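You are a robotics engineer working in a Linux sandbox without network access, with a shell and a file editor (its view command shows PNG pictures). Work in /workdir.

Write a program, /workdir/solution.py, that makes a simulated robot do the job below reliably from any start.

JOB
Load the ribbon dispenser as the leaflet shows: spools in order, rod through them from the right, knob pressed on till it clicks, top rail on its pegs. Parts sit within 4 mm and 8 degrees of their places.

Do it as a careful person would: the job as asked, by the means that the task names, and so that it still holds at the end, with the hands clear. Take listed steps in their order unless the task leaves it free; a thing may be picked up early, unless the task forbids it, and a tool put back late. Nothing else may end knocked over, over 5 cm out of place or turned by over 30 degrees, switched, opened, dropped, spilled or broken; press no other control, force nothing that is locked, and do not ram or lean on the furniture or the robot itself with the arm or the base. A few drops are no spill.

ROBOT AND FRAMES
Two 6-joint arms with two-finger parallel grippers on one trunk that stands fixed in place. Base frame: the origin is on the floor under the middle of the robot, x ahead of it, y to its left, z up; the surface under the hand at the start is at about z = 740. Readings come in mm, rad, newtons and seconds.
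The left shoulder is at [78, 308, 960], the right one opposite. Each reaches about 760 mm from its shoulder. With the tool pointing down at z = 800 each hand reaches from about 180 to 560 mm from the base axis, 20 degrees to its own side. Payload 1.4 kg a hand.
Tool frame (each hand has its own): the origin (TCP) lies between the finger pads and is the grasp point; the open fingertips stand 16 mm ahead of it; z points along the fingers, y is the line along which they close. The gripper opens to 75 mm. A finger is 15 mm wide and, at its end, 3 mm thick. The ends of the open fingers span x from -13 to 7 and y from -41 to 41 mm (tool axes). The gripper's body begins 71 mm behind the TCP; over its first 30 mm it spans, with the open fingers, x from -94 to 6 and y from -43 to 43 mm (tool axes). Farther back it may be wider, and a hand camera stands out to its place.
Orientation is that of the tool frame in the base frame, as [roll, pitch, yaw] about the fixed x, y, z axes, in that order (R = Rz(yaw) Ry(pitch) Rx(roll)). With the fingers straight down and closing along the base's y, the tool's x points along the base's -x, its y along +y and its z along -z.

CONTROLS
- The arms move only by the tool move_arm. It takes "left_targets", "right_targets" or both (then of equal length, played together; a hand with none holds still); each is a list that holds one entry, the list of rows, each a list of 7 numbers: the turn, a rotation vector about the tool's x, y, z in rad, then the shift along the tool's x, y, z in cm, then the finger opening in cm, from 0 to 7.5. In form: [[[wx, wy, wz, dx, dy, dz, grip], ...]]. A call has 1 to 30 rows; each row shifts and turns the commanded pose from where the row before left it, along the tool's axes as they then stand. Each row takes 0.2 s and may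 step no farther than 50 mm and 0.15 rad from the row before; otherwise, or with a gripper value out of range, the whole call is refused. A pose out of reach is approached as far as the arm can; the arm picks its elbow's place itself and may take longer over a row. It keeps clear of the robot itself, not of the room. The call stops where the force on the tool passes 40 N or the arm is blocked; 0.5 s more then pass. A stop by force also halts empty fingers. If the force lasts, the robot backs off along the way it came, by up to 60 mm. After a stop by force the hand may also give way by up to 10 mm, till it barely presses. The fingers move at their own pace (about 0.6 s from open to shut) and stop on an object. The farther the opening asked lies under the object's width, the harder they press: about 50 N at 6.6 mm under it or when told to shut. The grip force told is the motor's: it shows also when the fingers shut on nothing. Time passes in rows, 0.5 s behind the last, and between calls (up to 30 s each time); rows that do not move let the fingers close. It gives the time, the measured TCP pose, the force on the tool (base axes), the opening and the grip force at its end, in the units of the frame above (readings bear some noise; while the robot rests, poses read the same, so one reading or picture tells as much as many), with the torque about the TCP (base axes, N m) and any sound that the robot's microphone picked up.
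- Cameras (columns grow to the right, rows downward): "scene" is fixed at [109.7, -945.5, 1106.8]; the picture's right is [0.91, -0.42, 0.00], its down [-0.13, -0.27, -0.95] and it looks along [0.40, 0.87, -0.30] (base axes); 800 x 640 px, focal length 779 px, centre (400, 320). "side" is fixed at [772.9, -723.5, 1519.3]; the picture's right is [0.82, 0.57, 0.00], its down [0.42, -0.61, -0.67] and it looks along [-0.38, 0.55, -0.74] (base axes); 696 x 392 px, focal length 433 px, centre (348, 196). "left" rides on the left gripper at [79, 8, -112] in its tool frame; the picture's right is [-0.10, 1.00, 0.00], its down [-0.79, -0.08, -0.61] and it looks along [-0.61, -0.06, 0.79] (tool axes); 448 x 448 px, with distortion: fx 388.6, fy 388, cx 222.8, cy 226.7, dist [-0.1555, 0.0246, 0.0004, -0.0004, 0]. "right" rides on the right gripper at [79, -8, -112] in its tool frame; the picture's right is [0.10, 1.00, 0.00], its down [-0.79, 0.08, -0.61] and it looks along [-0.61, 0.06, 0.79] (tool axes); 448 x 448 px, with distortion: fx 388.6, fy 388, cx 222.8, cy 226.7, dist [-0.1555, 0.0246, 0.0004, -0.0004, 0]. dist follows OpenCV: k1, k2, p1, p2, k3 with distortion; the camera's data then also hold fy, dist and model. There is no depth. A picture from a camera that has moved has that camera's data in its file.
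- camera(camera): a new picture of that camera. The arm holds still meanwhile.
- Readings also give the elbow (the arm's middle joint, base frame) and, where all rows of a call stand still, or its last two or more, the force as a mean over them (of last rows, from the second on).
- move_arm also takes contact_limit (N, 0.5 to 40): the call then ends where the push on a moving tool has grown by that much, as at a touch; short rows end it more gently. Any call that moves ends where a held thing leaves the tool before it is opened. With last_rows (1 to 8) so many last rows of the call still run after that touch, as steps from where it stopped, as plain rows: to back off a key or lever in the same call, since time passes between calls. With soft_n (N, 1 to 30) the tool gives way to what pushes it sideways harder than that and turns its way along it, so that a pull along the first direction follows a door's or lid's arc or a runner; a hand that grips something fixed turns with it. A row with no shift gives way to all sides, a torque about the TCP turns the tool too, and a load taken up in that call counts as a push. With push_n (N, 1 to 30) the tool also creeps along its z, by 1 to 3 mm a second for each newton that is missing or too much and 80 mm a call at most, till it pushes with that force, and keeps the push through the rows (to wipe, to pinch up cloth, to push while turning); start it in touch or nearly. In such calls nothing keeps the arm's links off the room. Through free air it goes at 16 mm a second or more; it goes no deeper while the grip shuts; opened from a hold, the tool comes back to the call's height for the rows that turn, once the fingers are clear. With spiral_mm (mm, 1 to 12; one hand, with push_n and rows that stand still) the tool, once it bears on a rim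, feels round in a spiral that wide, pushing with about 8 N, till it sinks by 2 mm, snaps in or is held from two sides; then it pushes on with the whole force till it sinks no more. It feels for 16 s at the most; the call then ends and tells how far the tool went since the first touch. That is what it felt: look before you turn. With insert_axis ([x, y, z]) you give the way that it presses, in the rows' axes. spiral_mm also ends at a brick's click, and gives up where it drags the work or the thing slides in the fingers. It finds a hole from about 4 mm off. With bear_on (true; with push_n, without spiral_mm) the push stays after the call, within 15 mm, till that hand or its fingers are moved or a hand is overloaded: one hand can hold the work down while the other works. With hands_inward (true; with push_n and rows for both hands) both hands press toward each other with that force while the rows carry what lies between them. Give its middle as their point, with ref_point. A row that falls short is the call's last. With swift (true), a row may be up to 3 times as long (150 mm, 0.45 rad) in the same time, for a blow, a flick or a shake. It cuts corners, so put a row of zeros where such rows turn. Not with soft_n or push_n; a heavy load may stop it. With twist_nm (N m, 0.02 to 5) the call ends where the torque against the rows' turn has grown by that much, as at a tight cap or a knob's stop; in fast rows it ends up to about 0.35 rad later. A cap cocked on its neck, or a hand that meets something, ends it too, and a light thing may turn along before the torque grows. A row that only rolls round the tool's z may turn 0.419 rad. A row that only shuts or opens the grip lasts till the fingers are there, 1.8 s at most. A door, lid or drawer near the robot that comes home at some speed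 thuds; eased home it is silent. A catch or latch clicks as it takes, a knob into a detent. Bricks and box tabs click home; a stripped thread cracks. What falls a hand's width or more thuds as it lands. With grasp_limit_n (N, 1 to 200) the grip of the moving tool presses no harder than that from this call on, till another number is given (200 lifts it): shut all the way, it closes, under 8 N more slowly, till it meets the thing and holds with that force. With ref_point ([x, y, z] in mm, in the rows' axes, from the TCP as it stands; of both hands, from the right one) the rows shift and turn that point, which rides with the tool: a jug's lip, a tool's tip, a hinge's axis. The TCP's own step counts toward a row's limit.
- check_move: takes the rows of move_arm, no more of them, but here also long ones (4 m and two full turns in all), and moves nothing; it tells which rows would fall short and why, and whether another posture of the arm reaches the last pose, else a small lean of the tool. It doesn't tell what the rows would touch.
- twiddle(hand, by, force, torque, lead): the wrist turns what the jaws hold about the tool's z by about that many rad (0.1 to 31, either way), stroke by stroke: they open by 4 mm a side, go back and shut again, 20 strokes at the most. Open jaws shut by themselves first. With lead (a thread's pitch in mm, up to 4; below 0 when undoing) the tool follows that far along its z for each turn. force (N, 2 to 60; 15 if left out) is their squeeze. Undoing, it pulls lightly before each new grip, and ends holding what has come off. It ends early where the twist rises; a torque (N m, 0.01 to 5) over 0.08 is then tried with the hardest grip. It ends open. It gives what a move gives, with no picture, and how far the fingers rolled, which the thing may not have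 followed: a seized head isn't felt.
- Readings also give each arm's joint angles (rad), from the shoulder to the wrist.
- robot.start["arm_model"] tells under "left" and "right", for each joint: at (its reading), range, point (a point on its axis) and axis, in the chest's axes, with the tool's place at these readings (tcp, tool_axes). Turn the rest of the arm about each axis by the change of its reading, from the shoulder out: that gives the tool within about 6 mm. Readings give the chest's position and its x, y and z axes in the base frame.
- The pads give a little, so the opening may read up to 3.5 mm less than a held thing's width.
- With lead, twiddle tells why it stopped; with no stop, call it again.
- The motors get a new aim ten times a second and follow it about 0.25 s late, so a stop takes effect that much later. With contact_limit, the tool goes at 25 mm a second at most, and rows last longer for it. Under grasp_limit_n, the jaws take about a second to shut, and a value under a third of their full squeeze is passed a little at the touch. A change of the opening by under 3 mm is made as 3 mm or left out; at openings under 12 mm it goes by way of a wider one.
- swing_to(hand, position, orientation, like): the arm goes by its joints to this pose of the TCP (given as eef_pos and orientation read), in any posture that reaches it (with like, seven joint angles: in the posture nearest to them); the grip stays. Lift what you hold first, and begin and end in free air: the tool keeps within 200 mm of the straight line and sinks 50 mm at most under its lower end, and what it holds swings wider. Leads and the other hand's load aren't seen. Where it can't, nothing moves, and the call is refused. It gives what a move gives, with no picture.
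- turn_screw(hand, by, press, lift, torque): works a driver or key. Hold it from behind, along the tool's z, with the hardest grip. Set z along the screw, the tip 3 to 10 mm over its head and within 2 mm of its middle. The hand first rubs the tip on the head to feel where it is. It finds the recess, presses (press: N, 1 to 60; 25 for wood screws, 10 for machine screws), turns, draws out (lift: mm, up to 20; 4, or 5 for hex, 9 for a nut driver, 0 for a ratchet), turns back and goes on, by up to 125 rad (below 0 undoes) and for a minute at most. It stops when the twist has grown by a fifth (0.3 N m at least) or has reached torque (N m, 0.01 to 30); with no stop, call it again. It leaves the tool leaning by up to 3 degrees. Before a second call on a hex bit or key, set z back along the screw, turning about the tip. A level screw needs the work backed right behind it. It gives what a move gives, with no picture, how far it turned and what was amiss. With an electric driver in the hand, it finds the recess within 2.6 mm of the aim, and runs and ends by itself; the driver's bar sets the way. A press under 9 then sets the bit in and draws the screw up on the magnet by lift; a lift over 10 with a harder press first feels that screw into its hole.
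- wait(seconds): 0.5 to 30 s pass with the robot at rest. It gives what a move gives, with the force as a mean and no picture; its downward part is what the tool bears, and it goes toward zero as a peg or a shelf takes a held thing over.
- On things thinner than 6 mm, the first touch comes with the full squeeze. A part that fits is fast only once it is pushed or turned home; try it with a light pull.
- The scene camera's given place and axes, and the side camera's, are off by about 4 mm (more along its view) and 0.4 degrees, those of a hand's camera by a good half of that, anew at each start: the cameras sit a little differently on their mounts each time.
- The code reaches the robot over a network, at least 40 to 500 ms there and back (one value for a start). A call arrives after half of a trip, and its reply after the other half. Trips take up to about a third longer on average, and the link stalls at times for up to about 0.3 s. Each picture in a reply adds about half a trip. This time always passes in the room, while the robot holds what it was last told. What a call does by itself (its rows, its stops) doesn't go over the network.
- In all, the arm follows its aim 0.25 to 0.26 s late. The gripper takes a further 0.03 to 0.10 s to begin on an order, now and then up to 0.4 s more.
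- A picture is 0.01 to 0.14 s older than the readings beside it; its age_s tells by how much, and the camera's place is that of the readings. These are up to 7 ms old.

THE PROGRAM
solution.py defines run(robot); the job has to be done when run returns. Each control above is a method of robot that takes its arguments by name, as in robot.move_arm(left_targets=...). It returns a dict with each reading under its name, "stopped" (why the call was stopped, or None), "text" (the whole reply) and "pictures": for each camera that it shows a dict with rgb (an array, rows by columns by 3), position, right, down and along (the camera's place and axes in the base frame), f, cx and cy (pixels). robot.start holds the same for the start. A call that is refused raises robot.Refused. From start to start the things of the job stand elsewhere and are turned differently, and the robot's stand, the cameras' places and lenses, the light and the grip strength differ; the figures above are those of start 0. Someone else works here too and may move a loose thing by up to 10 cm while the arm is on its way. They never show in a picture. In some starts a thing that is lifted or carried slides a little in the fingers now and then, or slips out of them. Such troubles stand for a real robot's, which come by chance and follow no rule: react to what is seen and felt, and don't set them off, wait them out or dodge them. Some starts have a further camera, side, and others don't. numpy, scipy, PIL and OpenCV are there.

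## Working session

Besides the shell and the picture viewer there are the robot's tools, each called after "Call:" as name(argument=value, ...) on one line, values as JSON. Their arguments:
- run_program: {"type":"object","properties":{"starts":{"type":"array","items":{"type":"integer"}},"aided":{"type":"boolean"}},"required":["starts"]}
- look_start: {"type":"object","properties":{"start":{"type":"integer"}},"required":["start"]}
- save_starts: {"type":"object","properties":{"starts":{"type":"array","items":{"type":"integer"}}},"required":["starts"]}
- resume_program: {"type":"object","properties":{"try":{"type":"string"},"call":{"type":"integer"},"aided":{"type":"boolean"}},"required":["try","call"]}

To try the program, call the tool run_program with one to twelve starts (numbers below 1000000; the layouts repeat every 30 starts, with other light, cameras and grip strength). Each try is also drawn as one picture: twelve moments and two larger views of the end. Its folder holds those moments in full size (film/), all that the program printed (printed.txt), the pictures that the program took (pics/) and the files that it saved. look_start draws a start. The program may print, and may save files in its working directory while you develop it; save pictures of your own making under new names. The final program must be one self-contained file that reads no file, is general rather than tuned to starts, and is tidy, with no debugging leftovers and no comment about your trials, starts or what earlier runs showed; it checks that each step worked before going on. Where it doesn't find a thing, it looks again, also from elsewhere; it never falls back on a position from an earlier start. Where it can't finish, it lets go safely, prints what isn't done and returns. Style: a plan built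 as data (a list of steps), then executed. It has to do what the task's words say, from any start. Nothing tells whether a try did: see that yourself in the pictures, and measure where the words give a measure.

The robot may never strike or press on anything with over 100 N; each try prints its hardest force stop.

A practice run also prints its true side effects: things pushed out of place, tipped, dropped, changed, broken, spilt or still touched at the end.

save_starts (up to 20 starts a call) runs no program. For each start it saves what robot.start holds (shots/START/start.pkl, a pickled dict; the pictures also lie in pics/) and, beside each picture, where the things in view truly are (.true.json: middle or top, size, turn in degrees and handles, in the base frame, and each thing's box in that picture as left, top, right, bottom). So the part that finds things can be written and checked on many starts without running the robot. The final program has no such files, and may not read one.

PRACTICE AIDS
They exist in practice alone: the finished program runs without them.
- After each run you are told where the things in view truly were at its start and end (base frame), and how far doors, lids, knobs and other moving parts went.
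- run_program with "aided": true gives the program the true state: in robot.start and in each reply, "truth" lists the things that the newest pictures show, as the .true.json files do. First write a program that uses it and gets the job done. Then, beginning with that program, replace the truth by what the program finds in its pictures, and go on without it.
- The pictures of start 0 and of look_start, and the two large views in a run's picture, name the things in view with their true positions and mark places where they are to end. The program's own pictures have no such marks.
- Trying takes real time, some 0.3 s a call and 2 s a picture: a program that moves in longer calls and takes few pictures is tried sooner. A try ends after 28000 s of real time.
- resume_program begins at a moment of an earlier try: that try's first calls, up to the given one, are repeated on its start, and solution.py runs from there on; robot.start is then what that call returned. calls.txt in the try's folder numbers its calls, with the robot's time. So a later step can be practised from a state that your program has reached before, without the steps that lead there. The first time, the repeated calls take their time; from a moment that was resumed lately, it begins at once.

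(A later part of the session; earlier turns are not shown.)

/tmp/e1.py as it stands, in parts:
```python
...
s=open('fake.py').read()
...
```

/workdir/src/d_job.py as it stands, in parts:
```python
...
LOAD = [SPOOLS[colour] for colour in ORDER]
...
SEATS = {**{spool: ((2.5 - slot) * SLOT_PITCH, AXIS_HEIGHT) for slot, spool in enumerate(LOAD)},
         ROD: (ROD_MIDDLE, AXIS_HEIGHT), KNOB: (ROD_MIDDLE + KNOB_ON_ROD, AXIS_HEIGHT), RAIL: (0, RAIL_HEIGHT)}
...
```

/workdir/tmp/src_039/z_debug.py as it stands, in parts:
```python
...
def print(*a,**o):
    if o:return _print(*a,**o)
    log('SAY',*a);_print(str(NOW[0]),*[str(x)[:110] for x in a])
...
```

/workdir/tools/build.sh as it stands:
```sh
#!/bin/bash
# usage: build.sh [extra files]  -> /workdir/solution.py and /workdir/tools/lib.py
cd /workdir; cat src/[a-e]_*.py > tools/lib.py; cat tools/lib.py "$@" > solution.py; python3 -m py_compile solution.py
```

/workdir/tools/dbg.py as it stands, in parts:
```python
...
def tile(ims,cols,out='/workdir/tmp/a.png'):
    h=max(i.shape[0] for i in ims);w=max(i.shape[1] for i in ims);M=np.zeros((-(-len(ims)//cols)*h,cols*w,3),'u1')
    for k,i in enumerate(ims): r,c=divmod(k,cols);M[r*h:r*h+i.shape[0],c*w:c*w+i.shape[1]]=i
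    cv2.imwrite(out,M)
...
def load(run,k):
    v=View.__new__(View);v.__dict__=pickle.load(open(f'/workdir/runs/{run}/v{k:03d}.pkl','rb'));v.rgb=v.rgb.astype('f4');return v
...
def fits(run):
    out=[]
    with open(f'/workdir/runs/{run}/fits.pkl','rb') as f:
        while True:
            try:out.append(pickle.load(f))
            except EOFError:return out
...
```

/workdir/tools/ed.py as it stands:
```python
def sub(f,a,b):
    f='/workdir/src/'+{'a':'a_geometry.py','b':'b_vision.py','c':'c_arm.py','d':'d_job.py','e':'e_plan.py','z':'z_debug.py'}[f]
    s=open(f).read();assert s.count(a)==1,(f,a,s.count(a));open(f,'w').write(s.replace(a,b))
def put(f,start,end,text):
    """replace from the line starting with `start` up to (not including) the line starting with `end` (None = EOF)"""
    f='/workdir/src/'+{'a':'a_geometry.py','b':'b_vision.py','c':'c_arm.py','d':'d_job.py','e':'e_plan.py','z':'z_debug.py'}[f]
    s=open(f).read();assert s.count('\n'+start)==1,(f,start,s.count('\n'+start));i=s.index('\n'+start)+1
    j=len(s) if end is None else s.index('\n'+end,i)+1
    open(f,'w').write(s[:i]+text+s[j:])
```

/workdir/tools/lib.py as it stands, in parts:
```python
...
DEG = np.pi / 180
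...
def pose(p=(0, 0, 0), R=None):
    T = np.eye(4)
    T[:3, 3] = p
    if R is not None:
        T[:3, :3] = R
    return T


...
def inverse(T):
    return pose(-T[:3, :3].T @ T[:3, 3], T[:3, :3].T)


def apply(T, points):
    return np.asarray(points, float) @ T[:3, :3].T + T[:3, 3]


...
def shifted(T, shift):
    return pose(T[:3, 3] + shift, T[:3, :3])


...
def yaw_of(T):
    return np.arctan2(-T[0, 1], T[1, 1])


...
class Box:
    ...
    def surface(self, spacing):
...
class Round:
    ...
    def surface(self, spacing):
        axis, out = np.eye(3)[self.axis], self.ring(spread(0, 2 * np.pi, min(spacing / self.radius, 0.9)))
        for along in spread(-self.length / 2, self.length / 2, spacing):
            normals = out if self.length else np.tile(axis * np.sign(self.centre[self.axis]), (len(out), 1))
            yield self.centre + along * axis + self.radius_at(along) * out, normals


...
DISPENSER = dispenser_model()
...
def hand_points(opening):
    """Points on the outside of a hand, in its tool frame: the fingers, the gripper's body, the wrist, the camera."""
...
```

View /workdir/tmp/a.png

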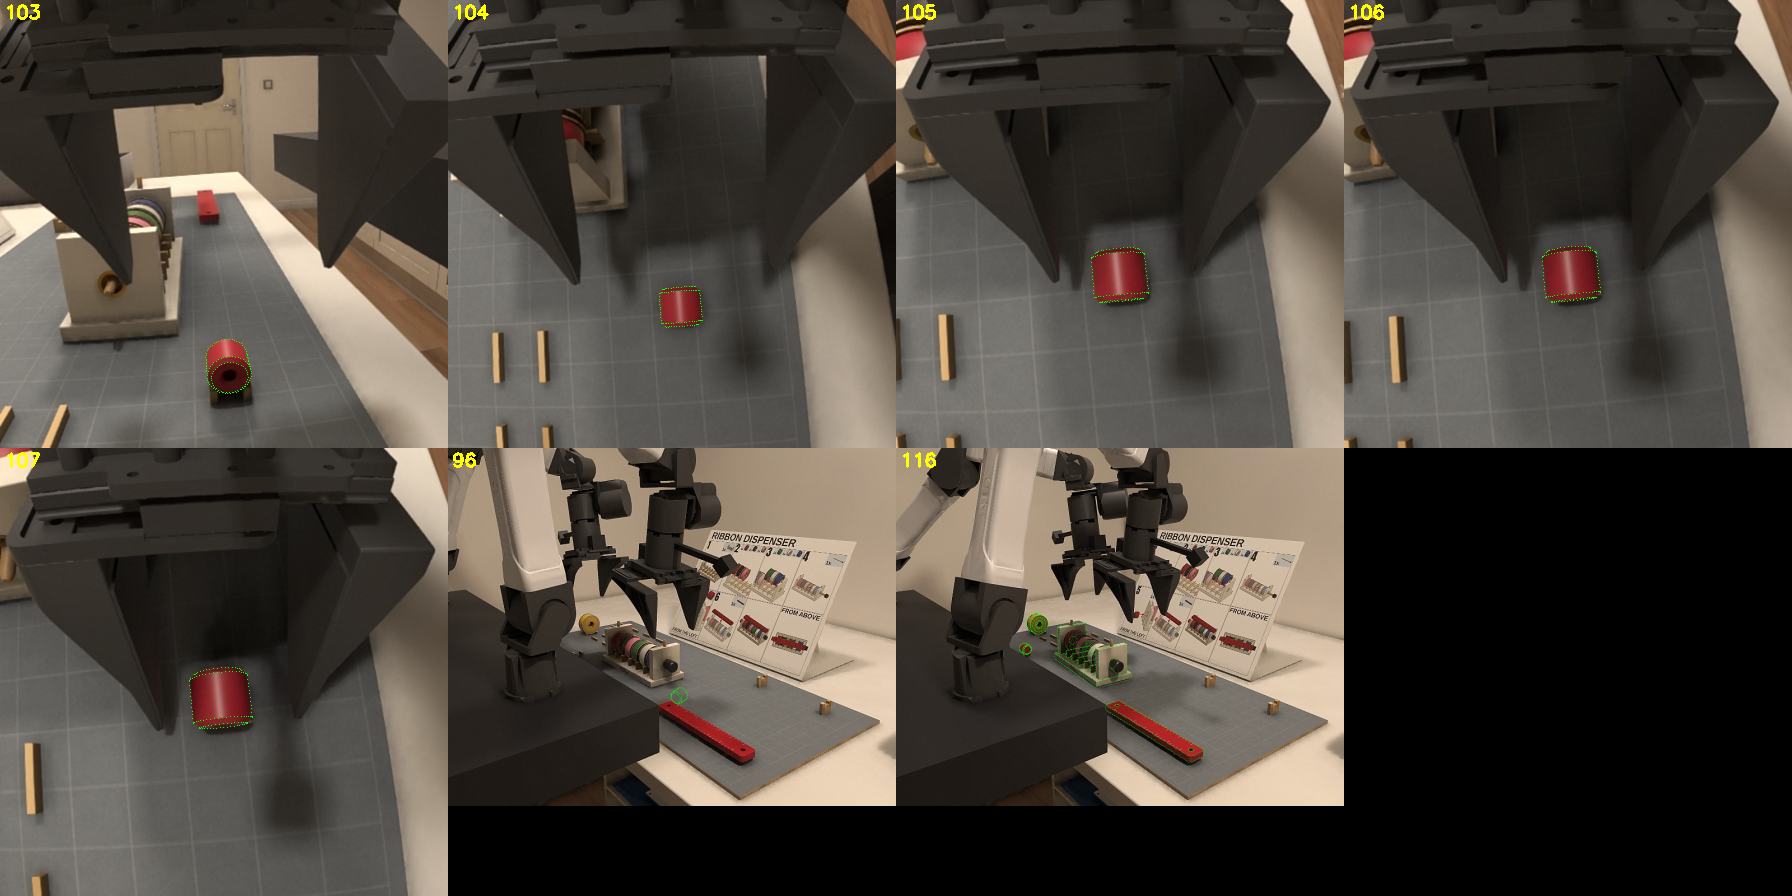

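```bash
cd /workdir; sed -n 1,589p src/b_vision.py
```

```text
# ------------------------------------------------------------------------------ the parts and the hand

BOARD_HALF = np.array([160.0, 380.0])
BOARD_TOP, BOARD_THICKNESS = 746.0, 6.0
WALL = 640.0
GRID = 25.4
CELLS = GRID * np.mgrid[-2:3, -2:3, 0:1].reshape(3, -1).T

AXIS_HEIGHT = 40.6
PLATE_INSIDE, PLATE_OUTSIDE = 79.5, 91.5
PEG_PLACE = 85.5
SLOT_PITCH = 27.0
SPOOL_RADIUS = 25.0
ROD_TIP, ROD_MIDDLE, KNOB_ON_ROD = 110.0, -2.5, 108.0
ROD_OUTSIDE = -PLATE_OUTSIDE - 25
RAIL_HEIGHT = 78.5

# How far a guess may be off along and about x, y and z: for a part that rests in a known way, for one that
# lies anyhow, and for one that sits in the dispenser.
LEVEL = [8, 8, 0.3, 0.005, 0.005, 0.15]
ASKEW = [8, 8, 3, 0.08, 0.08, 0.15]
SEATED = [1, 3, 0.3, 0.005, 0.005, 0.05]
SLIDES = tuple(pose(shift * Y) for shift in (-16, -7, 7, 16))
CANTS = tuple(pose(-2.4 * Z, turn(Y * angle * DEG)) for angle in (-34, -23, -16, 16, 23, 34))
ALL_CHANNELS = np.eye(3, dtype=np.float32)
REDNESS = np.float32([[1.0], [-0.5], [-0.5]])


def ground(points):
    """The height of what lies under the points: the board's top or, beyond its edge, the table's."""
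    return -BOARD_THICKNESS * (np.abs(points)[..., :2] > BOARD_HALF).any(-1)


@dataclass(eq=False)
class Model:
    """A part, with its long axis along y.

    rests lists the heights of its middle and the pitches (degrees) with which it may lie, first in its holder
    and then on the bare board; perches those on top of the dispenser.  Its edges are sought in the given mix
    of colour channels.  A long part fits fairly well anywhere along its axis, so it is also tried at the slides;
    one that doesn't fit as lying level is tried at the cants, as lying half off its holder.
    """
    name: str
    shapes: list
    colour: str
    spacing: float
    rests: tuple = ((0, 0),)
    perches: tuple = ()
    holder: tuple = ()
    channels: np.ndarray = field(default_factory=lambda: ALL_CHANNELS)
    turn_step: float = 12 * DEG
    turn_span: float = np.pi
    rolls: bool = False
    two_way: bool = False
    slides: tuple = ()
    cants: tuple = ()

    def stances(self, height, pitch):
        span = 0.1 if pitch == 90 else 2 * np.pi if pitch else self.turn_span
        return [flat_pose(0, 0, height, yaw, pitch * DEG) for yaw in np.arange(0, span - 0.01, self.turn_step)]

    @cached_property
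    def surface(self):
        """Points on the coloured shapes, their normals and their colours."""
        patches = [(points, normals, [shape.colour] * len(points)) for shape in self.shapes if shape.colour
                   for points, normals in shape.surface(2 * self.spacing)]
        return [np.concatenate(part) for part in zip(*patches)]


def blocks(x, y, half_x, half_y, top):
    """A holder: two blocks on the board, one at x, y and one opposite."""
    return [Box((k * x - half_x, k * y - half_y, 0), (k * x + half_x, k * y + half_y, top)) for k in (-1, 1)]


def spool_model(colour):
    shapes = [Round((0, 0, 0), 1, 19.2, 23.5, colour, rims=())]
    for side in (-1, 1):
        shapes += [Round((0, side * 10.35, 0), 1, 1.4, SPOOL_RADIUS, "wood"),
                   Round((0, side * 11.06, 0), 1, 0, 22, "wood", drawn=False),
                   Round((0, side * 11.06, 0), 1, 0, 15, colour, drawn=False),
                   *(Round((0, side * 11.06, 0), 1, 0, radius) for radius in (7.8, 11, 19))]
    return Model(f"{colour} spool", shapes, colour, 3.5, ((27.6, 0), (25, 0), (11, 90), (16.5, 77)),
                 ((AXIS_HEIGHT, 0), (54, 0), (52, 35), (41, 90), (84, 30)), blocks(17.5, 0, 1.5, 12, 9),
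                 turn_step=30 * DEG, rolls=True, two_way=True)


def dispenser_model():
    shapes = [Box((-40, -95, 0), (40, 95, 13.6), "cream")]
    shapes += [Box((-29.8, k * SLOT_PITCH - 1.35, 13.6), (29.8, k * SLOT_PITCH + 1.35, 29.6), "wood")
               for k in range(-2, 3)]
    for side in (-1, 1):
        near, far = sorted((side * PLATE_INSIDE, side * PLATE_OUTSIDE))
        shapes += [Box((-31.9, near, 13.6), (31.9, far, 73.8), "cream"),
                   Round((0, side * PEG_PLACE, 79), 2, 10, 3, rims=()),
                   Round((0, near, AXIS_HEIGHT), 1, 0, 9.5), Round((0, far, AXIS_HEIGHT), 1, 0, 9.5),
                   Round((side * 18, 0, 18), 1, 2 * PLATE_INSIDE, 4, "wood", rims=())]
    return Model("dispenser", shapes, "cream", 5.0)


DISPENSER = dispenser_model()
ROD = Model("rod", [Round((0, -99, 0), 1, 18, 10.7, "black"), Round((0, 3, 0), 1, 186, 4, "wood", rims=()),
                    Round((0, 104, 0), 1, 8, 2.8, "wood", rims=()), Round((0, 109.6, 0), 1, 0, 1.7),
                    Round((0, -110, 0), 1, 0, 8.5)], "wood", 3.0, ((20, 0), (7.5, -2)), ((39, 1), (30, 7)),
            blocks(0, 70, 10.5, 3, 23), turn_step=6 * DEG, turn_span=2 * np.pi, rolls=True, slides=SLIDES)
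KNOB = Model("knob", [Round((0, 0, 0), 1, 16, 11, "red"), Round((0, -9, 0), 1, 2, 9, end_radius=11, rims=(-1,)),
                      Round((0, 9, 0), 1, 2, 11, end_radius=9, rims=(1,)),
                      *(Round((0, y, 0), 1, 0, 6.5, "red", drawn=False) for y in (-10, 10))], "red", 2.0,
             ((17, 0), (11, 0), (10, 90)), ((AXIS_HEIGHT, 0),), blocks(9, 0, 1.5, 7, 9),
             turn_step=30 * DEG, rolls=True)
RAIL = Model("rail", [Box((-14, -98, -4.5), (14, 98, 4.5), "red"), Round((0, -PEG_PLACE, 4.5), 2, 0, 3.5),
                      Round((0, PEG_PLACE, 4.5), 2, 0, 3.5)], "red", 3.0, ((11.4, 0), (4.5, 0)),
             ((RAIL_HEIGHT, 0), (89, 0), (70, 0)), blocks(0, 60, 11, 3, 7), REDNESS, two_way=True,
             slides=SLIDES, cants=CANTS)

# A finger's outline as its hand's camera sees it, from the wedge round the tip to the back of the finger:
# tool x, distance outward from the gripping face, tool z.
FINGER = np.array([(-60, 2.6, -41), (-41.0, 1.75, -24.1), (-26.8, 0.8, -8.7), (-19.4, 0.3, -1.2),
                   (-12.7, 0.2, 7.0), (-5.2, 0.25, 15.5), (5.5, 0.2, 15.9), (6.3, 2.8, 14.9), (6.3, 5.3, 2.2),
                   (6.3, 8.5, -14.0), (6.3, 10.3, -19.0), (6.3, 15.1, -30.6), (6.3, 21.8, -45.8),
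                   (6.3, 27, -57), (6.3, 27, -75), (-40, 3, -70)])


def finger(side, opening):
    return FINGER * (1, side, 1) + side * opening / 2 * Y


def hand_points(opening):
    """Points on the outside of a hand, in its tool frame: the fingers, the gripper's body, the wrist, the camera."""
    shares = spread(0, 1, 0.25)[:, None, None]
    fingers = [(outline[:-1] + shares * np.diff(outline, axis=0)).reshape(-1, 3)
               for outline in (finger(-1, opening), finger(1, opening))]
    body = np.mgrid[-94:7:10, -43:44:21.5, -71:-70].reshape(3, -1).T
    wrist = [(32 * np.cos(angle) - 45, 32 * np.sin(angle), z) for angle in np.arange(8) * np.pi / 4
             for z in range(-85, -190, -11)]
    camera = [(x, y, z) for x, z in ((62, -125), (79, -112), (96, -99), (110, -117)) for y in range(-30, 31, 10)]
    wedges = [(-97, side * (opening / 2 + 3), -60) for side in (-1, 1)]
    return np.vstack([*fingers, wedges, body, wrist, camera])


@dataclass
class FingerEnds:
    opening: float
    drawn: bool = True
    colour: str = None

    def edges(self, eye, spacing):
        for side in (-1, 1):
            corners = finger(side, self.opening)[1:13]
            for a, b in zip(corners, corners[1:]):
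                share = spread(0, 1, spacing / norm(b - a))[:, None]
                yield a + share * (b - a), np.tile(unit(b - a), (len(share), 1))

    def blocks(self, points, eye):
        return np.zeros(len(points), bool)


# ------------------------------------------------------------------------------------------- pictures

# log(R/G) and log(B/G) against the board's grey, their spreads, and the range of log brightness.
COLOURS = {
    "cream": (0.09, -0.13, 0.06, 0.07, -0.9, 9), "wood": (0.22, -0.32, 0.08, 0.11, -1.2, 9),
    "red": (1.2, 0.06, 0.4, 0.2, -9, 9), "pink": (0.43, 0.08, 0.13, 0.1, -0.45, 9),
    "green": (-0.32, -0.46, 0.18, 0.18, -9, 9), "blue": (-0.23, 0.42, 0.15, 0.18, -9, 9),
    "yellow": (0.24, -1.15, 0.15, 0.35, -9, 9), "white": (0.06, -0.07, 0.07, 0.08, 0.1, 9),
    "black": (0.09, -0.05, 0.09, 0.1, -9, -0.3),
}


class View:
    """A picture with its camera.  T is the camera's pose, first as told and then in the board's frame."""

    def __init__(self, picture):
        self.rgb = np.asarray(picture["rgb"], np.float32)
        self.size = np.array(self.rgb.shape[1::-1])
        self.focal = np.array([picture["f"], picture.get("fy", picture["f"])], float)
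        self.centre = np.array([picture["cx"], picture["cy"]]) - 0.5
        self.dist = np.array(picture.get("dist", np.zeros(5)), float)
        axes = np.array([picture["right"], picture["down"], picture["along"]]).T
        self.T = pose(picture["position"], turn(rotvec(axes)))
        self.clear = np.ones(self.rgb.shape[:2], bool)
        self.grey = np.log([140.0, 140.0, 140.0])
        self.maps = {}

    @property
    def eye(self):
        return self.T[:3, 3]

    def pixels(self, local):
        x, y = (local[..., k] / np.maximum(local[..., 2], 1) for k in (0, 1))
        k1, k2, p1, p2, k3 = self.dist
        r = np.minimum(x * x + y * y, 1.5)
        radial = 1 + r * (k1 + r * (k2 + r * k3))
        return np.stack([x * radial + 2 * p1 * x * y + p2 * (r + 2 * x * x),
                         y * radial + p1 * (r + 2 * y * y) + 2 * p2 * x * y], -1) * self.focal + self.centre

    def project(self, points):
        """The pixels of points, and which of them lie in the picture and clear of the camera's own hand."""
        local = (points - self.eye) @ self.T[:3, :3]
        uv = self.pixels(local)
        inside = (local[..., 2] > 30) & (uv > 4).all(-1) & (uv < self.size - 5).all(-1)
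        return uv, inside & self.pick(self.clear, uv)

    def pick(self, image, uv):
        at = np.clip(uv + 0.5, 0, self.size - 1).astype(int)
        return image[at[..., 1], at[..., 0]]

    def rays(self, uv):
        K = np.array([[self.focal[0], 0, self.centre[0]], [0, self.focal[1], self.centre[1]], [0, 0, 1]])
        flat = cv2.undistortPointsIter(np.asarray(uv, float).reshape(-1, 1, 2), K, self.dist, None, None,
                                       (cv2.TERM_CRITERIA_COUNT, 12, 0))[:, 0]
        return np.c_[flat, np.ones(len(flat))]

    def mask_hand(self, mount, opening):
        """Marks the pixels that the camera's own hand covers."""
        covered = np.zeros(self.clear.shape, np.uint8)
        body = np.array([(x, y, z) for x, z in ((-8, -52), (20, -100)) for y in np.linspace(-70, 70, 8)])
        body[8:] = body[:7:-1]
        for outline in (finger(-1, opening), finger(1, opening), body):
            cv2.fillPoly(covered, [np.round(self.pixels(apply(inverse(mount), outline))).astype(np.int32)], 1)
        self.clear = cv2.dilate(covered, np.ones((9, 9))) == 0

    def mask_balls(self, centres, radius):
        """Marks the pixels that balls round the centres cover."""
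        covered, local = np.zeros(self.clear.shape, np.uint8), apply(inverse(self.T), centres)
        for (u, v), depth in zip(self.pixels(local), local[:, 2]):
            if depth > radius:
                cv2.circle(covered, (int(u), int(v)), int(self.focal[0] * radius / depth), 1, -1)
        self.clear = covered == 0

    def balance(self):
        """Takes the board's colour, if it shows, as the reference for all others."""
        spots = np.mgrid[-150:151:8, -370:371:8, 0:1].reshape(3, -1).T
        uv, ok = self.project(spots)
        if ok.sum() > 30:
            logs = np.log(self.pick(cv2.blur(self.rgb, (3, 3)), uv[ok]) + 10)
            tint = logs - logs.mean(1, keepdims=True)
            bluest = tint[:, 2] - tint[:, 0] >= np.percentile(tint[:, 2] - tint[:, 0], 50)
            self.grey = np.median(tint[bluest], 0) + np.percentile(logs[bluest].mean(1), 60)
            self.maps = {}

    def likeness(self, colour):
        """How much each pixel looks like the named colour, from 0 to 1."""
        if colour not in self.maps:
            logs = np.log(cv2.GaussianBlur(self.rgb, (0, 0), 0.8) + 10) - self.grey
            a, b, spread_a, spread_b, darkest, brightest = COLOURS[colour]
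            level = logs.mean(2)
            far = (((logs[..., 0] - logs[..., 1] - a) / spread_a) ** 2
                   + ((logs[..., 2] - logs[..., 1] - b) / spread_b) ** 2
                   + ((level - np.clip(level, darkest, brightest)) / 0.12) ** 2)
            self.maps[colour] = (1 / (1 + (far / 2.5) ** 3)).astype(np.float32)
        return self.maps[colour]


# ------------------------------------------------------------------- a camera's pose from the board's grid

def grid_marks(view):
    """Points on thin, faintly bright lines, and the lines' directions there."""
    level = np.log(view.rgb.mean(2) + 20)
    angles = np.arange(12) * np.pi / 12
    rows, columns = np.mgrid[-10:11, -10:11]
    ridge, offset = [], []
    for c, s in zip(np.cos(angles), np.sin(angles)):
        kernel = np.exp(-(columns * c + rows * s) ** 2 / 1.6 - (rows * c - columns * s) ** 2 / 32)
        smooth = cv2.filter2D(level, -1, kernel / kernel.sum(), borderType=cv2.BORDER_REPLICATE)
        a, b, near_a, near_b = (cv2.warpAffine(smooth, np.float32([[1, 0, -d * c], [0, 1, -d * s]]),
                                               level.shape[::-1], borderMode=cv2.BORDER_REPLICATE)
                                for d in (3, -3, 1, -1))
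        ridge.append(smooth - (a + b) / 2 - np.abs(a - b) / 2)
        offset.append((near_a - near_b) / 2 / np.maximum(2 * smooth - near_a - near_b, 1e-6))
    ridge = np.array(ridge)
    best = ridge.argmax(0)
    offset = np.take_along_axis(np.array(offset), best[None], 0)[0]
    soft = cv2.GaussianBlur(view.rgb, (0, 0), 1.5)
    plain = cv2.morphologyEx(np.log(soft.mean(2) + 20), cv2.MORPH_GRADIENT, np.ones((7, 7))) < 0.22
    grain = cv2.blur(np.abs(cv2.GaussianBlur(level, (0, 0), 0.8) - cv2.GaussianBlur(level, (0, 0), 2)), (21, 21))
    ok = ((ridge.max(0) > np.clip(1.6 * grain, 0.012, 0.024)) & (np.abs(offset) < 0.6) & plain & view.clear
          & (np.ptp(soft, axis=2) < 0.25 * (soft.max(2) + 10)))
    ok[:5] = ok[-5:] = ok[:, :5] = ok[:, -5:] = False
    _, labels, stats, _ = cv2.connectedComponentsWithStats(ok.astype(np.uint8))
    v, u = np.nonzero(ok & (stats[:, 2:4].max(1) >= 9)[labels])
    best = best[v, u]
    before, top, after = (ridge[(best + k) % 12, v, u] for k in (-1, 0, 1))
    angle = angles[best] + np.pi / 24 * (after - before) / np.maximum(2 * top - before - after, 1e-6)
    across = np.c_[np.cos(angles[best]), np.sin(angles[best])]
    return np.c_[u, v] + offset[v, u, None] * across, np.c_[-np.sin(angle), np.cos(angle)]


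def level_with_grid(T, planes):
    """Turns the camera till the planes through its marks hold the grid's two directions."""
    for scale in (0.15, 0.1, 0.07, 0.05, 0.04, 0.03, 0.03):
        normals = planes @ T[:3, :3].T
        family = np.abs(normals[:, :2]).argmin(1)
        error = normals[np.arange(len(normals)), family]
        J, weight = np.cross(normals, np.eye(3)[family]), 1 / (1 + (error / scale) ** 2) ** 2
< truncated lines 297-308 >
...n(way)), family] / -way[:, 2]
        waves = np.array([np.exp(2j * np.pi / GRID * heights[:, None] * slope[family == k]).sum(1) for k in (0, 1)])
        best = np.abs(waves).sum(0).argmax()
        shift = wrapped(-np.angle(waves[:, best]) / (2 * np.pi) * GRID - T[:2, 3], GRID)
        trials.append((np.abs(waves[:, best]).sum(), shifted(leaned, np.r_[shift, heights[best] - T[2, 3]])))
    return max(trials, key=lambda trial: trial[0])[1]


def snap_to_grid(view, T, rays, family, prior, information):
    """Least squares of the marks against the grid; gives the pose, its information and the marks that agree."""
    index = np.arange(len(rays))
    for scale in (4, 3, 2, 1.5, 1, 0.7, 0.7, 0.7):
        way = rays @ T[:3, :3].T
        reach = -T[2, 3] / way[:, 2]
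        normal = np.eye(3)[family]
        normal[:, 2] = -way[index, family] / way[:, 2]
        pixel = view.focal[0] / reach / np.linalg.norm(normal, axis=1)
        error = wrapped(T[family, 3] + way[index, family] * reach, GRID) * pixel
        J = np.c_[normal, np.cross(way * reach[:, None], normal)] * pixel[:, None]
        weight = 0.5 / (1 + (error / scale) ** 2) ** 2
        H = J.T @ (J * weight[:, None]) + information
        T = nudged(T, np.linalg.solve(H, information @ gap(T, prior) - J.T @ (weight * error)))
    return T, H, np.abs(error) < 1


def outline_points(inset):
    """Points round the board, inset from its edge, and the axis that each one's edge lies across."""
    points, across = [], []
    for axis in (0, 1):
        for side in (-1, 1):
            along = spread(25 - BOARD_HALF[1 - axis], BOARD_HALF[1 - axis] - 25, 8)[:, None]
            points.append(side * (BOARD_HALF[axis] - inset) * np.eye(3)[axis] + along * np.eye(3)[1 - axis])
            across += [axis] * len(along)
    return np.vstack(points), np.array(across)


def outline_votes(view, shifts):
    """For each shift of the board and each point of its outline: 1 where the picture shows dark board inside and
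    light table outside, -0.5 where it shows the same on both sides."""
    level = cv2.GaussianBlur(view.rgb.mean(2), (0, 0), 1)
    (inner, inner_ok), (outer, outer_ok) = (view.project(outline_points(inset)[0] + shifts[:, None])
                                            for inset in (5, -9))
    inner, outer = view.pick(level, inner), view.pick(level, outer)
    return (inner_ok & outer_ok & (inner > 45)) * ((outer > 1.3 * inner) - 0.5 * (np.abs(outer - inner) < 0.1 * inner))


def pose_from_grid(view, covariance):
    """Corrects view.T by the grid.  Gives the covariance left, or None where too little of the grid shows."""
    prior, information = view.T, np.linalg.inv(covariance)
    uv, direction = grid_marks(view)
    if len(uv) < 120:
        return None
    rays = view.rays(uv)
    planes = unit(np.cross(rays, view.rays(uv + direction)))
    fits = []
    for afresh in (False, True):
        T = level_with_grid(prior, planes) if afresh else prior
        normals, way = np.abs(planes @ T[:3, :3].T), rays @ T[:3, :3].T
        spots = T[:2, 3] - way[:, :2] * T[2, 3] / np.minimum(way[:, 2:], -0.1)
        usable = (normals[:, :2].min(1) < 0.15) & (way[:, 2] < -0.25) & (np.abs(spots) < BOARD_HALF + 20).all(1)
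        family = normals[usable, :2].argmax(1)
        if usable.sum() < 100:
            continue
        if afresh:
            T = phase_with_grid(T, rays[usable], family)
        T, H, agree = snap_to_grid(view, T, rays[usable], family, T, 0.05 * information)
        if agree.mean() > 0.55 and min(agree[family == k].sum() for k in (0, 1)) > 25:
            fits.append((agree.sum(), T, H, rays[usable], family))
        if agree.mean() > 0.85 and fits:
            break
    if not fits:
        return None
    _, view.T, H, rays, family = max(fits, key=lambda fit: fit[0])
    misses = gap(prior, view.T) + np.c_[CELLS, 0 * CELLS]
    doubt = np.einsum("ij,jk,ik->i", misses, np.linalg.inv(covariance + np.linalg.inv(H)), misses)
    cell = CELLS[(doubt - outline_votes(view, -CELLS).sum(1) / 2).argmin()]
    T, H, agree = snap_to_grid(view, shifted(view.T, cell), rays, family, prior, information)
    view.T = T if agree.mean() > 0.5 else prior
    return np.linalg.inv(H) if agree.mean() > 0.5 else None


def find_board(view):
    """The board's pose in the base frame from a fixed camera's picture, or None."""
    told, trials = view.T, []
    shifts = np.mgrid[250:620:6, -350:250:6, 0:1].reshape(3, -1).T
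    across = outline_points(0)[1]
    for yaw in np.arange(-12, 13, 1.5) * DEG:
        frame = flat_pose(0, 0, BOARD_TOP, yaw)
        view.T = inverse(frame) @ told
        votes = outline_votes(view, shifts) > 0
        score = np.sqrt(votes[:, across == 0].sum(1)) + np.sqrt(votes[:, across == 1].sum(1))
        trials.append((score.max(), frame @ pose(shifts[score >= score.max() - 0.05].mean(0))))
    view.T = told
    score, board = max(trials, key=lambda trial: trial[0])
    return board if score > 9 else None


# ---------------------------------------------------------------------------------- finding and measuring

def thinned(points, count):
    return points[np.linspace(0, len(points) - 1, min(count, len(points))).astype(int)]


def colour_samples(model, eye):
    """Points that should show each of the model's colours to this eye, and points beside the model."""
    points, normals, colours = model.surface
    facing, alone = (unit(eye - points) * normals).sum(1), [(model.shapes, np.eye(4))]
    front = thinned(np.nonzero(facing > 0.3)[0], 260)
    beside = thinned((points + 6 * normals)[np.abs(facing) < 0.5], 160)
    shown = ~hidden(np.vstack([points[front], beside + 300 * unit(beside - eye)]), eye, alone)
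    front, beside = front[shown[:len(front)]], beside[shown[len(front):]]
    groups = {None: beside, **{colour: points[front[colours[front] == colour]] for colour in set(colours[front])}}
    return {colour: thinned(part, 45) for colour, part in groups.items() if len(part)}


def colour_scores(model, views, R, centres, others=(), in_sight=0.6):
    """How well the model, turned by R and put at each of the centres, matches the colours in the views.

    It counts against a place where less than the share in_sight of a colour can be seen.
    """
    sums, counts = {}, {}
    probes = thinned(centres, 20)[:, None] + thinned(model.surface[0], 30) @ R.T
    for view in views:
        if not view.project(probes)[1].any():
            continue
        for colour, points in colour_samples(model, (view.eye - centres.mean(0)) @ R).items():
            spots = (centres[:, None] + points @ R.T).astype(np.float32)
            uv, ok = view.project(spots)
            ok &= ~hidden(spots[0], view.eye, others)
            sums[colour] = sums.get(colour, 0) + (view.pick(view.likeness(colour or model.colour), uv) * ok).mean(1)
            counts[colour] = counts.get(colour, 0) + ok.mean(1)
    shares = {colour: (sums[colour] + 0.01) / np.maximum(counts[colour] + 0.02, in_sight) for colour in sums}
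    beside = shares.pop(None, 0)
    if not shares:
        return np.zeros(len(centres))
    return np.prod(list(shares.values()), axis=0) ** (1 / len(shares)) * (1 - 0.8 * beside)


def search(model, views, stances, middle, half, step, others=()):
    """The free places within half of middle where the model, in one of the stances, best matches the colours."""
    spots = np.array([(middle[0] + x, middle[1] + y, 0) for x in spread(-half[0], half[0], step)
                      for y in spread(-half[1], half[1], step)])
    if stances[0][2, 3] < 29:
        spots = spots[~hidden(spots + Z, 1e5 * Z, others)]
    hits, seen = np.zeros(len(spots)), np.zeros(len(spots))
    for view in views:
        uv, ok = view.project(spots + stances[0][2, 3] * Z)
        hits += ok * view.pick(cv2.dilate(view.likeness(model.colour), np.ones((21, 21))), uv)
        seen += ok
    spots = spots[hits >= 0.4 * np.maximum(seen, 0.1 * (len(spots) > 200))]
    tiles = np.floor((spots[:, :2] - middle[:2] + 60) / 120) @ (1, 100)
    trials = []
    for tile in np.unique(tiles):
        for stance in stances:
            centres = spots[tiles == tile] + stance[2, 3] * Z
            scores = colour_scores(model, views, stance[:3, :3], centres)
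            trials += [(scores[k], pose(centres[k], stance[:3, :3])) for k in np.argsort(-scores)[:12]]
    peaks = []
    for _, T in sorted(trials, key=lambda trial: -trial[0]):
        if len(peaks) < 6 and all(norm(gap(T, peak) * (1, 1, 1, 40, 40, 40)) > 2.2 * step for peak in peaks):
            peaks.append(T)
    return peaks


def edge_offsets(image, uv, normals, reach):
    """How far along each normal the picture's nearest clear edge lies, and whether there is one."""
    steps = np.arange(-reach - 2, reach + 2.01, 0.5)
    profile = 0
    for aside in (-1.5, -0.5, 0.5, 1.5):
        at = ((uv + aside * normals[:, ::-1] * (1, -1))[:, None] + steps[:, None] * normals[:, None]).astype("f4")
        profile = profile + np.atleast_3d(cv2.remap(image, at[..., 0], at[..., 1], cv2.INTER_LINEAR)) / 4
    slope = np.linalg.norm(profile[:, 4:-2] - profile[:, 2:-4], axis=2)
    rise = np.linalg.norm(profile[:, 7:-1] - profile[:, 1:-7], axis=2)
    before, top, after = slope[:, :-2], slope[:, 1:-1], slope[:, 2:]
    merit = ((top >= after) & (top > before) & ((top > 8) | (rise > 12))) * np.minimum(top, 40)
    merit = merit * np.exp(-1.5 * (steps[4:-4] / reach) ** 2)
    best = (np.arange(len(uv)), merit.argmax(1))
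    fraction = (after - before)[best] / 4 / np.maximum((2 * top - before - after)[best], 1e-3)
    return steps[4:-4][best[1]] + fraction, merit[best] > 0


@dataclass
class Fit:
    """A model's pose in some views: support is the share of its edge points that the pictures show, and merit
    that share times the match of the colours.  A fit that lies where the part was expected needs less proof."""
    T: np.ndarray
    support: float
    points: int
    merit: float = 0.0
    as_expected: bool = False

    @property
    def sure(self):
        support = self.support + 0.1 * self.as_expected
        return self.points >= 20 and support >= 0.54 and self.merit >= max(0.03, (0.7 - support) / 0.6)

    @property
    def clear(self):
        return self.merit >= 0.35 and self.support >= 0.72 and self.points >= 50


def fit_edges(model, views, guess, freedom, axes=np.eye(3), others=(), reach=8):
    """Moves the model from the guess till its edges lie on those in the views.

    freedom tells how far the guess may be off along and about the given axes; others may hide the model.
    """
    basis = np.kron(np.eye(2), axes)
    information = basis @ np.diag(1 / np.square(freedom)) @ basis.T
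    images = [view.rgb @ model.channels for view in views]
    T, error, count = guess, np.zeros(0), 0
    for span in [r for r in (16, 12, 8, 6, 4, 3, 2, 2) if r <= reach]:
        rows, offsets, count = [], [], 0
        for view, image in zip(views, images):
            eye = apply(inverse(T), view.eye)
            points, tangents = (np.vstack(part) for part in zip(
                *(edge for shape in model.shapes if shape.drawn for edge in shape.edges(eye, model.spacing))))
            points, tangents = apply(T, points), tangents @ T[:3, :3].T
            uv, ok = view.project(points)
            ok &= ~hidden(points, view.eye, [(model.shapes, T), *others])
            if ok.any():
                points, uv = points[ok], uv[ok]
                normals = unit(view.project(points + 0.1 * tangents[ok])[0] - uv)[:, ::-1] * (1, -1)
                pull = np.stack([((view.project(points + 0.1 * e)[0] - uv) * normals).sum(1) for e in np.eye(3)], 1)
                offset, found = edge_offsets(image, uv, normals, span)
                rows.append(10 * np.c_[pull, np.cross(points - T[:3, 3], pull)][found])
                offsets.append(offset[found])
                count += ok.sum()
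        if not rows:
            return Fit(guess, 0.0, 0)
        J, offset, step = np.vstack(rows), np.concatenate(offsets), np.zeros(6)
        for scale in np.array([1.0, 0.6, 0.4, 0.3, 0.3]) * span:
            weight = 0.5 / (1 + ((offset - J @ step) / scale) ** 2) ** 2
            step = np.linalg.solve(J.T @ (J * weight[:, None]) + information,
                                   J.T @ (weight * offset) + information @ gap(T, guess))
        T, error = nudged(T, step), offset - J @ step
    return Fit(T, float((np.abs(error) < 1).sum() / max(count, 1)), int(count))


def measure(model, views, guess, freedom, others=(), in_sight=0.0, **options):
    """Fits the model near the guess and rates the fit by the colours too."""
    def rated(start):
        fit = fit_edges(model, views, start, freedom, others=others, **options)
        fit.merit = fit.support * colour_scores(model, views, fit.T[:3, :3], fit.T[None, :3, 3], others, in_sight)[0]
        return fit

    first = rated(guess)
    variants = model.slides if first.support > 0.45 and first.merit < 0.8 else ()
    if first.support > 0.25 and not first.sure and guess[2, 3] < model.rests[0][0] + 2:
        variants += model.cants
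    more = [rated(first.T @ variant) for variant in variants]
    better = [fit for fit in more if fit.sure and fit.merit > 1.2 * first.merit and fit.points > 0.7 * first.points]
    return max([first, *better], key=lambda fit: fit.merit)


def find(model, views, rests, middle, half, others=()):
    """The best fit of the model in one of the rests within half of middle; a clear fit ends the search."""
    fits, step = [Fit(np.eye(4), 0.0, 0)], 2 * model.spacing
    for rest in rests:
        stances = model.stances(*rest)
        peaks = search(model, views, stances, middle, half, step, others)
        guesses = [shifted(stance, peak[:3, 3] * (1, 1, 0))
                   for peak in peaks[:1] for stance in stances if len(stances) <= 6]
        for peak in peaks:
            finer = [nudged(peak, np.r_[0, 0, 0, Z * k * model.turn_step / 4]) for k in range(-2, 3)]
            guesses += search(model, views, finer, peak[:3, 3], (step, step), step / 3)[:1]
        freedom = LEVEL if rest == model.rests[0] else ASKEW
        fits += [measure(model, views, guess, freedom, others, 0.6) for guess in guesses]
        if any(fit.clear for fit in fits):
            break
    return max(fits, key=lambda fit: fit.merit)


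def camera_mount(view, told, opening):
    """Where a hand's camera truly sits in its tool frame, from the outline of the fingers; or None."""
    placed, clear = view.T, view.clear
    view.T, view.clear = told, np.ones_like(clear)
    model = Model("fingers", [FingerEnds(opening)], "black", 1.0)
    fits = [fit_edges(model, [view], pose(shift), [4, 4, 4, 0.003, 0.003, 0.003], reach=12)
            for shift in np.vstack([np.zeros(3), 4 * np.eye(3), -4 * np.eye(3)])]
    view.T, view.clear = placed, clear
    best = max(fits, key=lambda fit: fit.support)
    return inverse(best.T) @ told if best.support > 0.6 else None
```

```bash
cd /workdir/tools; cat > /tmp/t1.py <<'E'
from dbg import *
run='040_start5032'
F=fits(run)
Ds=[(vs,T) for n,vs,T,s,m in F if n=='dispenser' and s>.7]
for vs,T in Ds[-14:]: print(vs,T[:3,3],round(yaw_of(T)/DEG,1))
D=[T for vs,T in Ds if vs[0]<100][-1]
obs=[(DISPENSER.shapes,D)]+[(m.shapes,D@pose((0,*SEATS[m]))) for m in LOAD]
P=np.vstack([apply(T,p) for sh,T in obs for s in sh for p,_ in s.surface(2)]);tr=cKDTree(P)
for k,dz in ((105,0),(105,14),(106,0),(107,0)):
    v=load(run,k);hp=hand_points(50);H=shifted(v.hand,dz*Z);d,i=tr.query(apply(H,hp));o=d.argsort()[:4]
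    print(k,dz,[(hp[j].round(),round(d[j],1),apply(inverse(D),P[i[j]]).round()) for j in o])
E
PYTHONPATH=.:$PYTHONPATH python /tmp/t1.py
```

```text
[75] [-26.04  42.21  -0.02] 0.1
[75] [-26.04  42.21  -0.02] 0.1
[76] [-26.08  42.17  -0.02] 0.1
[76] [-26.08  42.17  -0.02] 0.1
[79, 80, 81, 82, 83, 84, 85, 86, 87] [-26.28  42.72  -0.09] 0.1
[108, 109, 110, 111, 112, 113, 114, 115, 116] [-20.23  45.02  -0.03] -4.9
[108, 109, 110, 111, 112, 113, 114, 115, 116] [-20.23  45.02  -0.03] -4.9
[125, 126, 127, 128, 129, 130, 131, 132, 133] [-11.22  46.98   0.01] 168.7
[125, 126, 127, 128, 129, 130, 131, 132, 133] [-11.22  46.98   0.01] 168.7
[134] [-11.16  47.07  -0.11] -11.3
[135] [-11.07  47.17  -0.23] -11.3
[136] [-11.09  47.3   -0.3 ] -11.4
[137] [-28.5   43.75  -0.07] -0.4
[142, 143, 144, 145, 146, 147, 148, 149, 150] [-30.69  44.93   0.06] -4.2
105 0 [(array([-48.,  27., -30.]), np.float64(16.6), array([-32.,  91.,  49.])), (array([-53.,  27., -35.]), np.float64(16.8), array([-32.,  85.,  51.])), (array([-58.,  27., -39.]), np.float64(17.2), array([-32.,  80.,  53.])), (array([-43.,  27., -26.]), np.float64(17.2), array([-32.,  91.,  47.]))]
105 14 [(array([-48.,  27., -30.]), np.float64(16.6), array([-32.,  91.,  63.])), (array([-53.,  27., -35.]), np.float64(16.8), array([-32.,  85.,  65.])), (array([-58.,  27., -39.]), np.float64(17.2), array([-32.,  81.,  67.])), (array([-43.,  27., -26.]), np.float64(17.2), array([-32.,  90.,  61.]))]
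106 0 [(array([-48.,  27., -30.]), np.float64(16.0), array([-32.,  91.,  47.])), (array([-53.,  27., -35.]), np.float64(16.3), array([-32.,  83.,  49.])), (array([-44.,  43., -71.]), np.float64(16.3), array([-31.,  81.,  74.])), (array([-43.,  27., -26.]), np.float64(16.6), array([-32.,  91.,  45.]))]
107 0 [(array([-44.,  43., -71.]), np.float64(4.3), array([-32.,  85.,  73.])), (array([-54.,  43., -71.]), np.float64(6.9), array([-31.,  80.,  69.])), (array([-34.,  43., -71.]), np.float64(7.0), array([-32.,  90.,  73.])), (array([-94.,  43., -71.]), np.float64(12.8), array([-22.,  38.,  48.]))]
```

```bash
cd /workdir/tools; cat > /tmp/t1.py <<'E'
from dbg import *
ims=[]
for run,k,box in (('040_start5032',96,(150,50,500,400)),('040_start5032',116,(150,50,500,400)),('040_start5032',87,(150,50,500,400))):
    v=load(run,k);im=v.rgb[box[1]:box[3],box[0]:box[2],::-1];im=(255*(im/255)**.55).astype('u1');ims.append(cv2.resize(im,None,fx=1.8,fy=1.8,interpolation=cv2.INTER_CUBIC))
tile(ims,3)
E
PYTHONPATH=.:$PYTHONPATH python /tmp/t1.py
```

```text
(no output)
```

View /workdir/tmp/a.png

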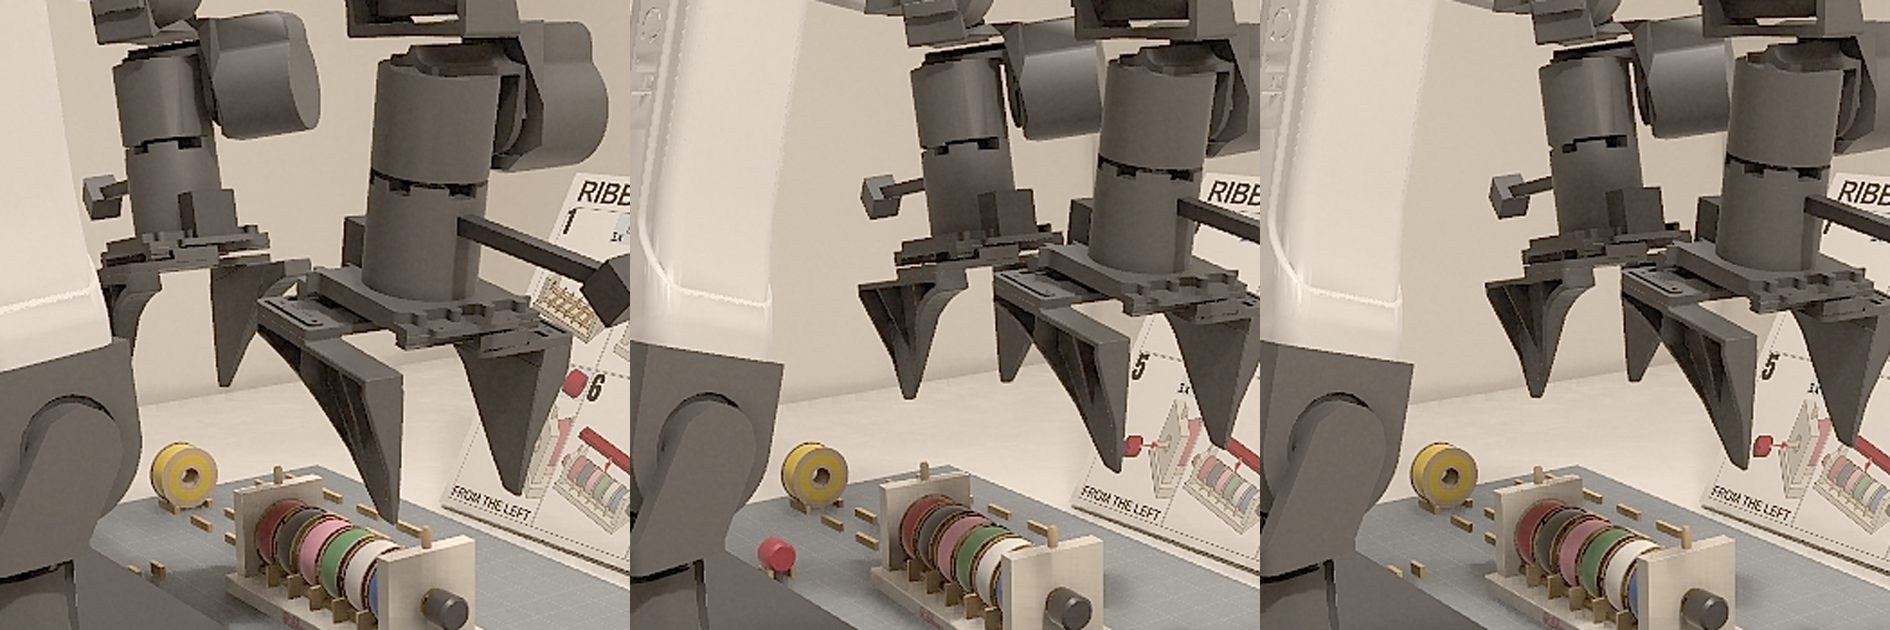

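```bash
cd /workdir/tools; PYTHONPATH=.:$PYTHONPATH python - <<'E'
from ed import *
sub('b','''    wedges = [(-97, side * (opening / 2 + 3), -60) for side in (-1, 1)]
    return np.vstack([*fingers, wedges, body, wrist, camera])''','''    heels = [(x, side * (opening / 2 + out), z) for side in (-1, 1) for x, out, z in FINGER_HEEL]
    return np.vstack([*fingers, heels, body, wrist, camera])''')
sub('b','''                   (6.3, 27, -57), (6.3, 27, -75), (-40, 3, -70)])
''','''                   (6.3, 27, -57), (6.3, 27, -75), (-40, 3, -70)])

# Points on the outer edge of the finger's heel, which that camera doesn't see.
FINGER_HEEL = [*np.linspace((-27, 7, -9), (-60, 20, -41), 7), *np.linspace((-66, 22, -46), (-92, 27, -60), 5),
               (-97, 3, -60)]
''')
E
cd ..; tools/build.sh; cd tools; ls ../shots | tr '\n' ' '; (PYTHONPATH=.:$PYTHONPATH python fake.py $(seq 0 14) > /tmp/f1.txt 2>&1 & PYTHONPATH=.:$PYTHONPATH python fake.py $(seq 15 29) > /tmp/f2.txt 2>&1; wait); cut -c1-260 /tmp/f1.txt /tmp/f2.txt
```

```text
0 1 10 11 12 13 14 15 16 17 18 19 2 20 21 22 23 24 25 26 27 28 29 3 4 5 6 7 8 9 0 t 553 cpu 11 fitted 9 D [-25.  75.] 0 near 38 push the rod 
1 t 553 cpu 11 fitted 9 D [-10.  60.] 0 near 38 push the rod 
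2 t 519 cpu 9 fitted 9 D [ 5. 15.] 0 near 38 push the rod {('find the parts', 'right', 'BODY'): -9}
3 t 531 cpu 9 fitted 9 D [-100.  -15.] 0 near 38 push the rod 
4 t 558 cpu 11 fitted 9 D [-10. -45.] 0 near 38 push the rod 
5 t 531 cpu 10 fitted 9 D [-10.  60.] 0 near 38 push the rod 
6 t 556 cpu 11 fitted 9 D [-25. -30.] 0 near 38 push the rod 
7 t 561 cpu 11 fitted 9 D [-70.  45.] 0 near 38 push the rod 
8 t 585 cpu 13 fitted 9 D [-100.  -15.] 0 near 38 push the rod 
9 t 557 cpu 12 fitted 9 D [-100.   60.] 0 near 38 push the rod {('find the parts', 'left', 'WALL'): 13}
10 t 530 cpu 9 fitted 9 D [-25. -30.] 0 near 38 push the rod 
11 t 526 cpu 9 fitted 9 D [-25. -30.] 0 near 38 push the rod 
12 t 525 cpu 9 fitted 9 D [-100.  -15.] 0 near 38 push the rod 
13 t 556 cpu 11 fitted 9 D [-85.  60.] 0 near 38 push the rod {('find the parts', 'left', 'WALL'): 1}
14 t 523 cpu 9 fitted 9 D [-10. -30.] 0 near 38 push the rod 
15 t 555 cpu 10 fitted 9 D [-10. -45.] 0 near 38 push the rod 
16 t 552 cpu 11 fitted 9 D [-25.  75.] 0 near 38 push the rod 
17 t 539 cpu 10 fitted 9 D [-10. -45.] 0 near 38 push the rod 
18 t 554 cpu 11 fitted 9 D [-10.  30.] 0 near 38 push the rod 
19 t 519 cpu 9 fitted 9 D [-10.  15.] 0 near 38 push the rod 
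20 t 524 cpu 9 fitted 9 D [-10.  60.] 0 near 38 push the rod 
21 t 535 cpu 9 fitted 9 D [-55. -15.] 0 near 38 push the rod 
22 t 547 cpu 11 fitted 9 D [-25.  45.] 0 near 38 push the rod 
23 t 573 cpu 18 fitted 9 D [ 35. -45.] 0 near 38 push the rod 
24 t 553 cpu 11 fitted 9 D [-70. -15.] 0 near 38 push the rod 
25 t 557 cpu 10 fitted 9 D [-10.  30.] 0 near 38 push the rod 
26 t 556 cpu 10 fitted 9 D [ 5. -0.] 0 near 38 push the rod 
27 t 520 cpu 9 fitted 9 D [-10.  45.] 0 near 38 push the rod 
28 t 555 cpu 10 fitted 9 D [-10. -30.] 0 near 38 push the rod 
29 t 551 cpu 10 fitted 9 D [-55. -15.] 0 near 38 push the rod 
```

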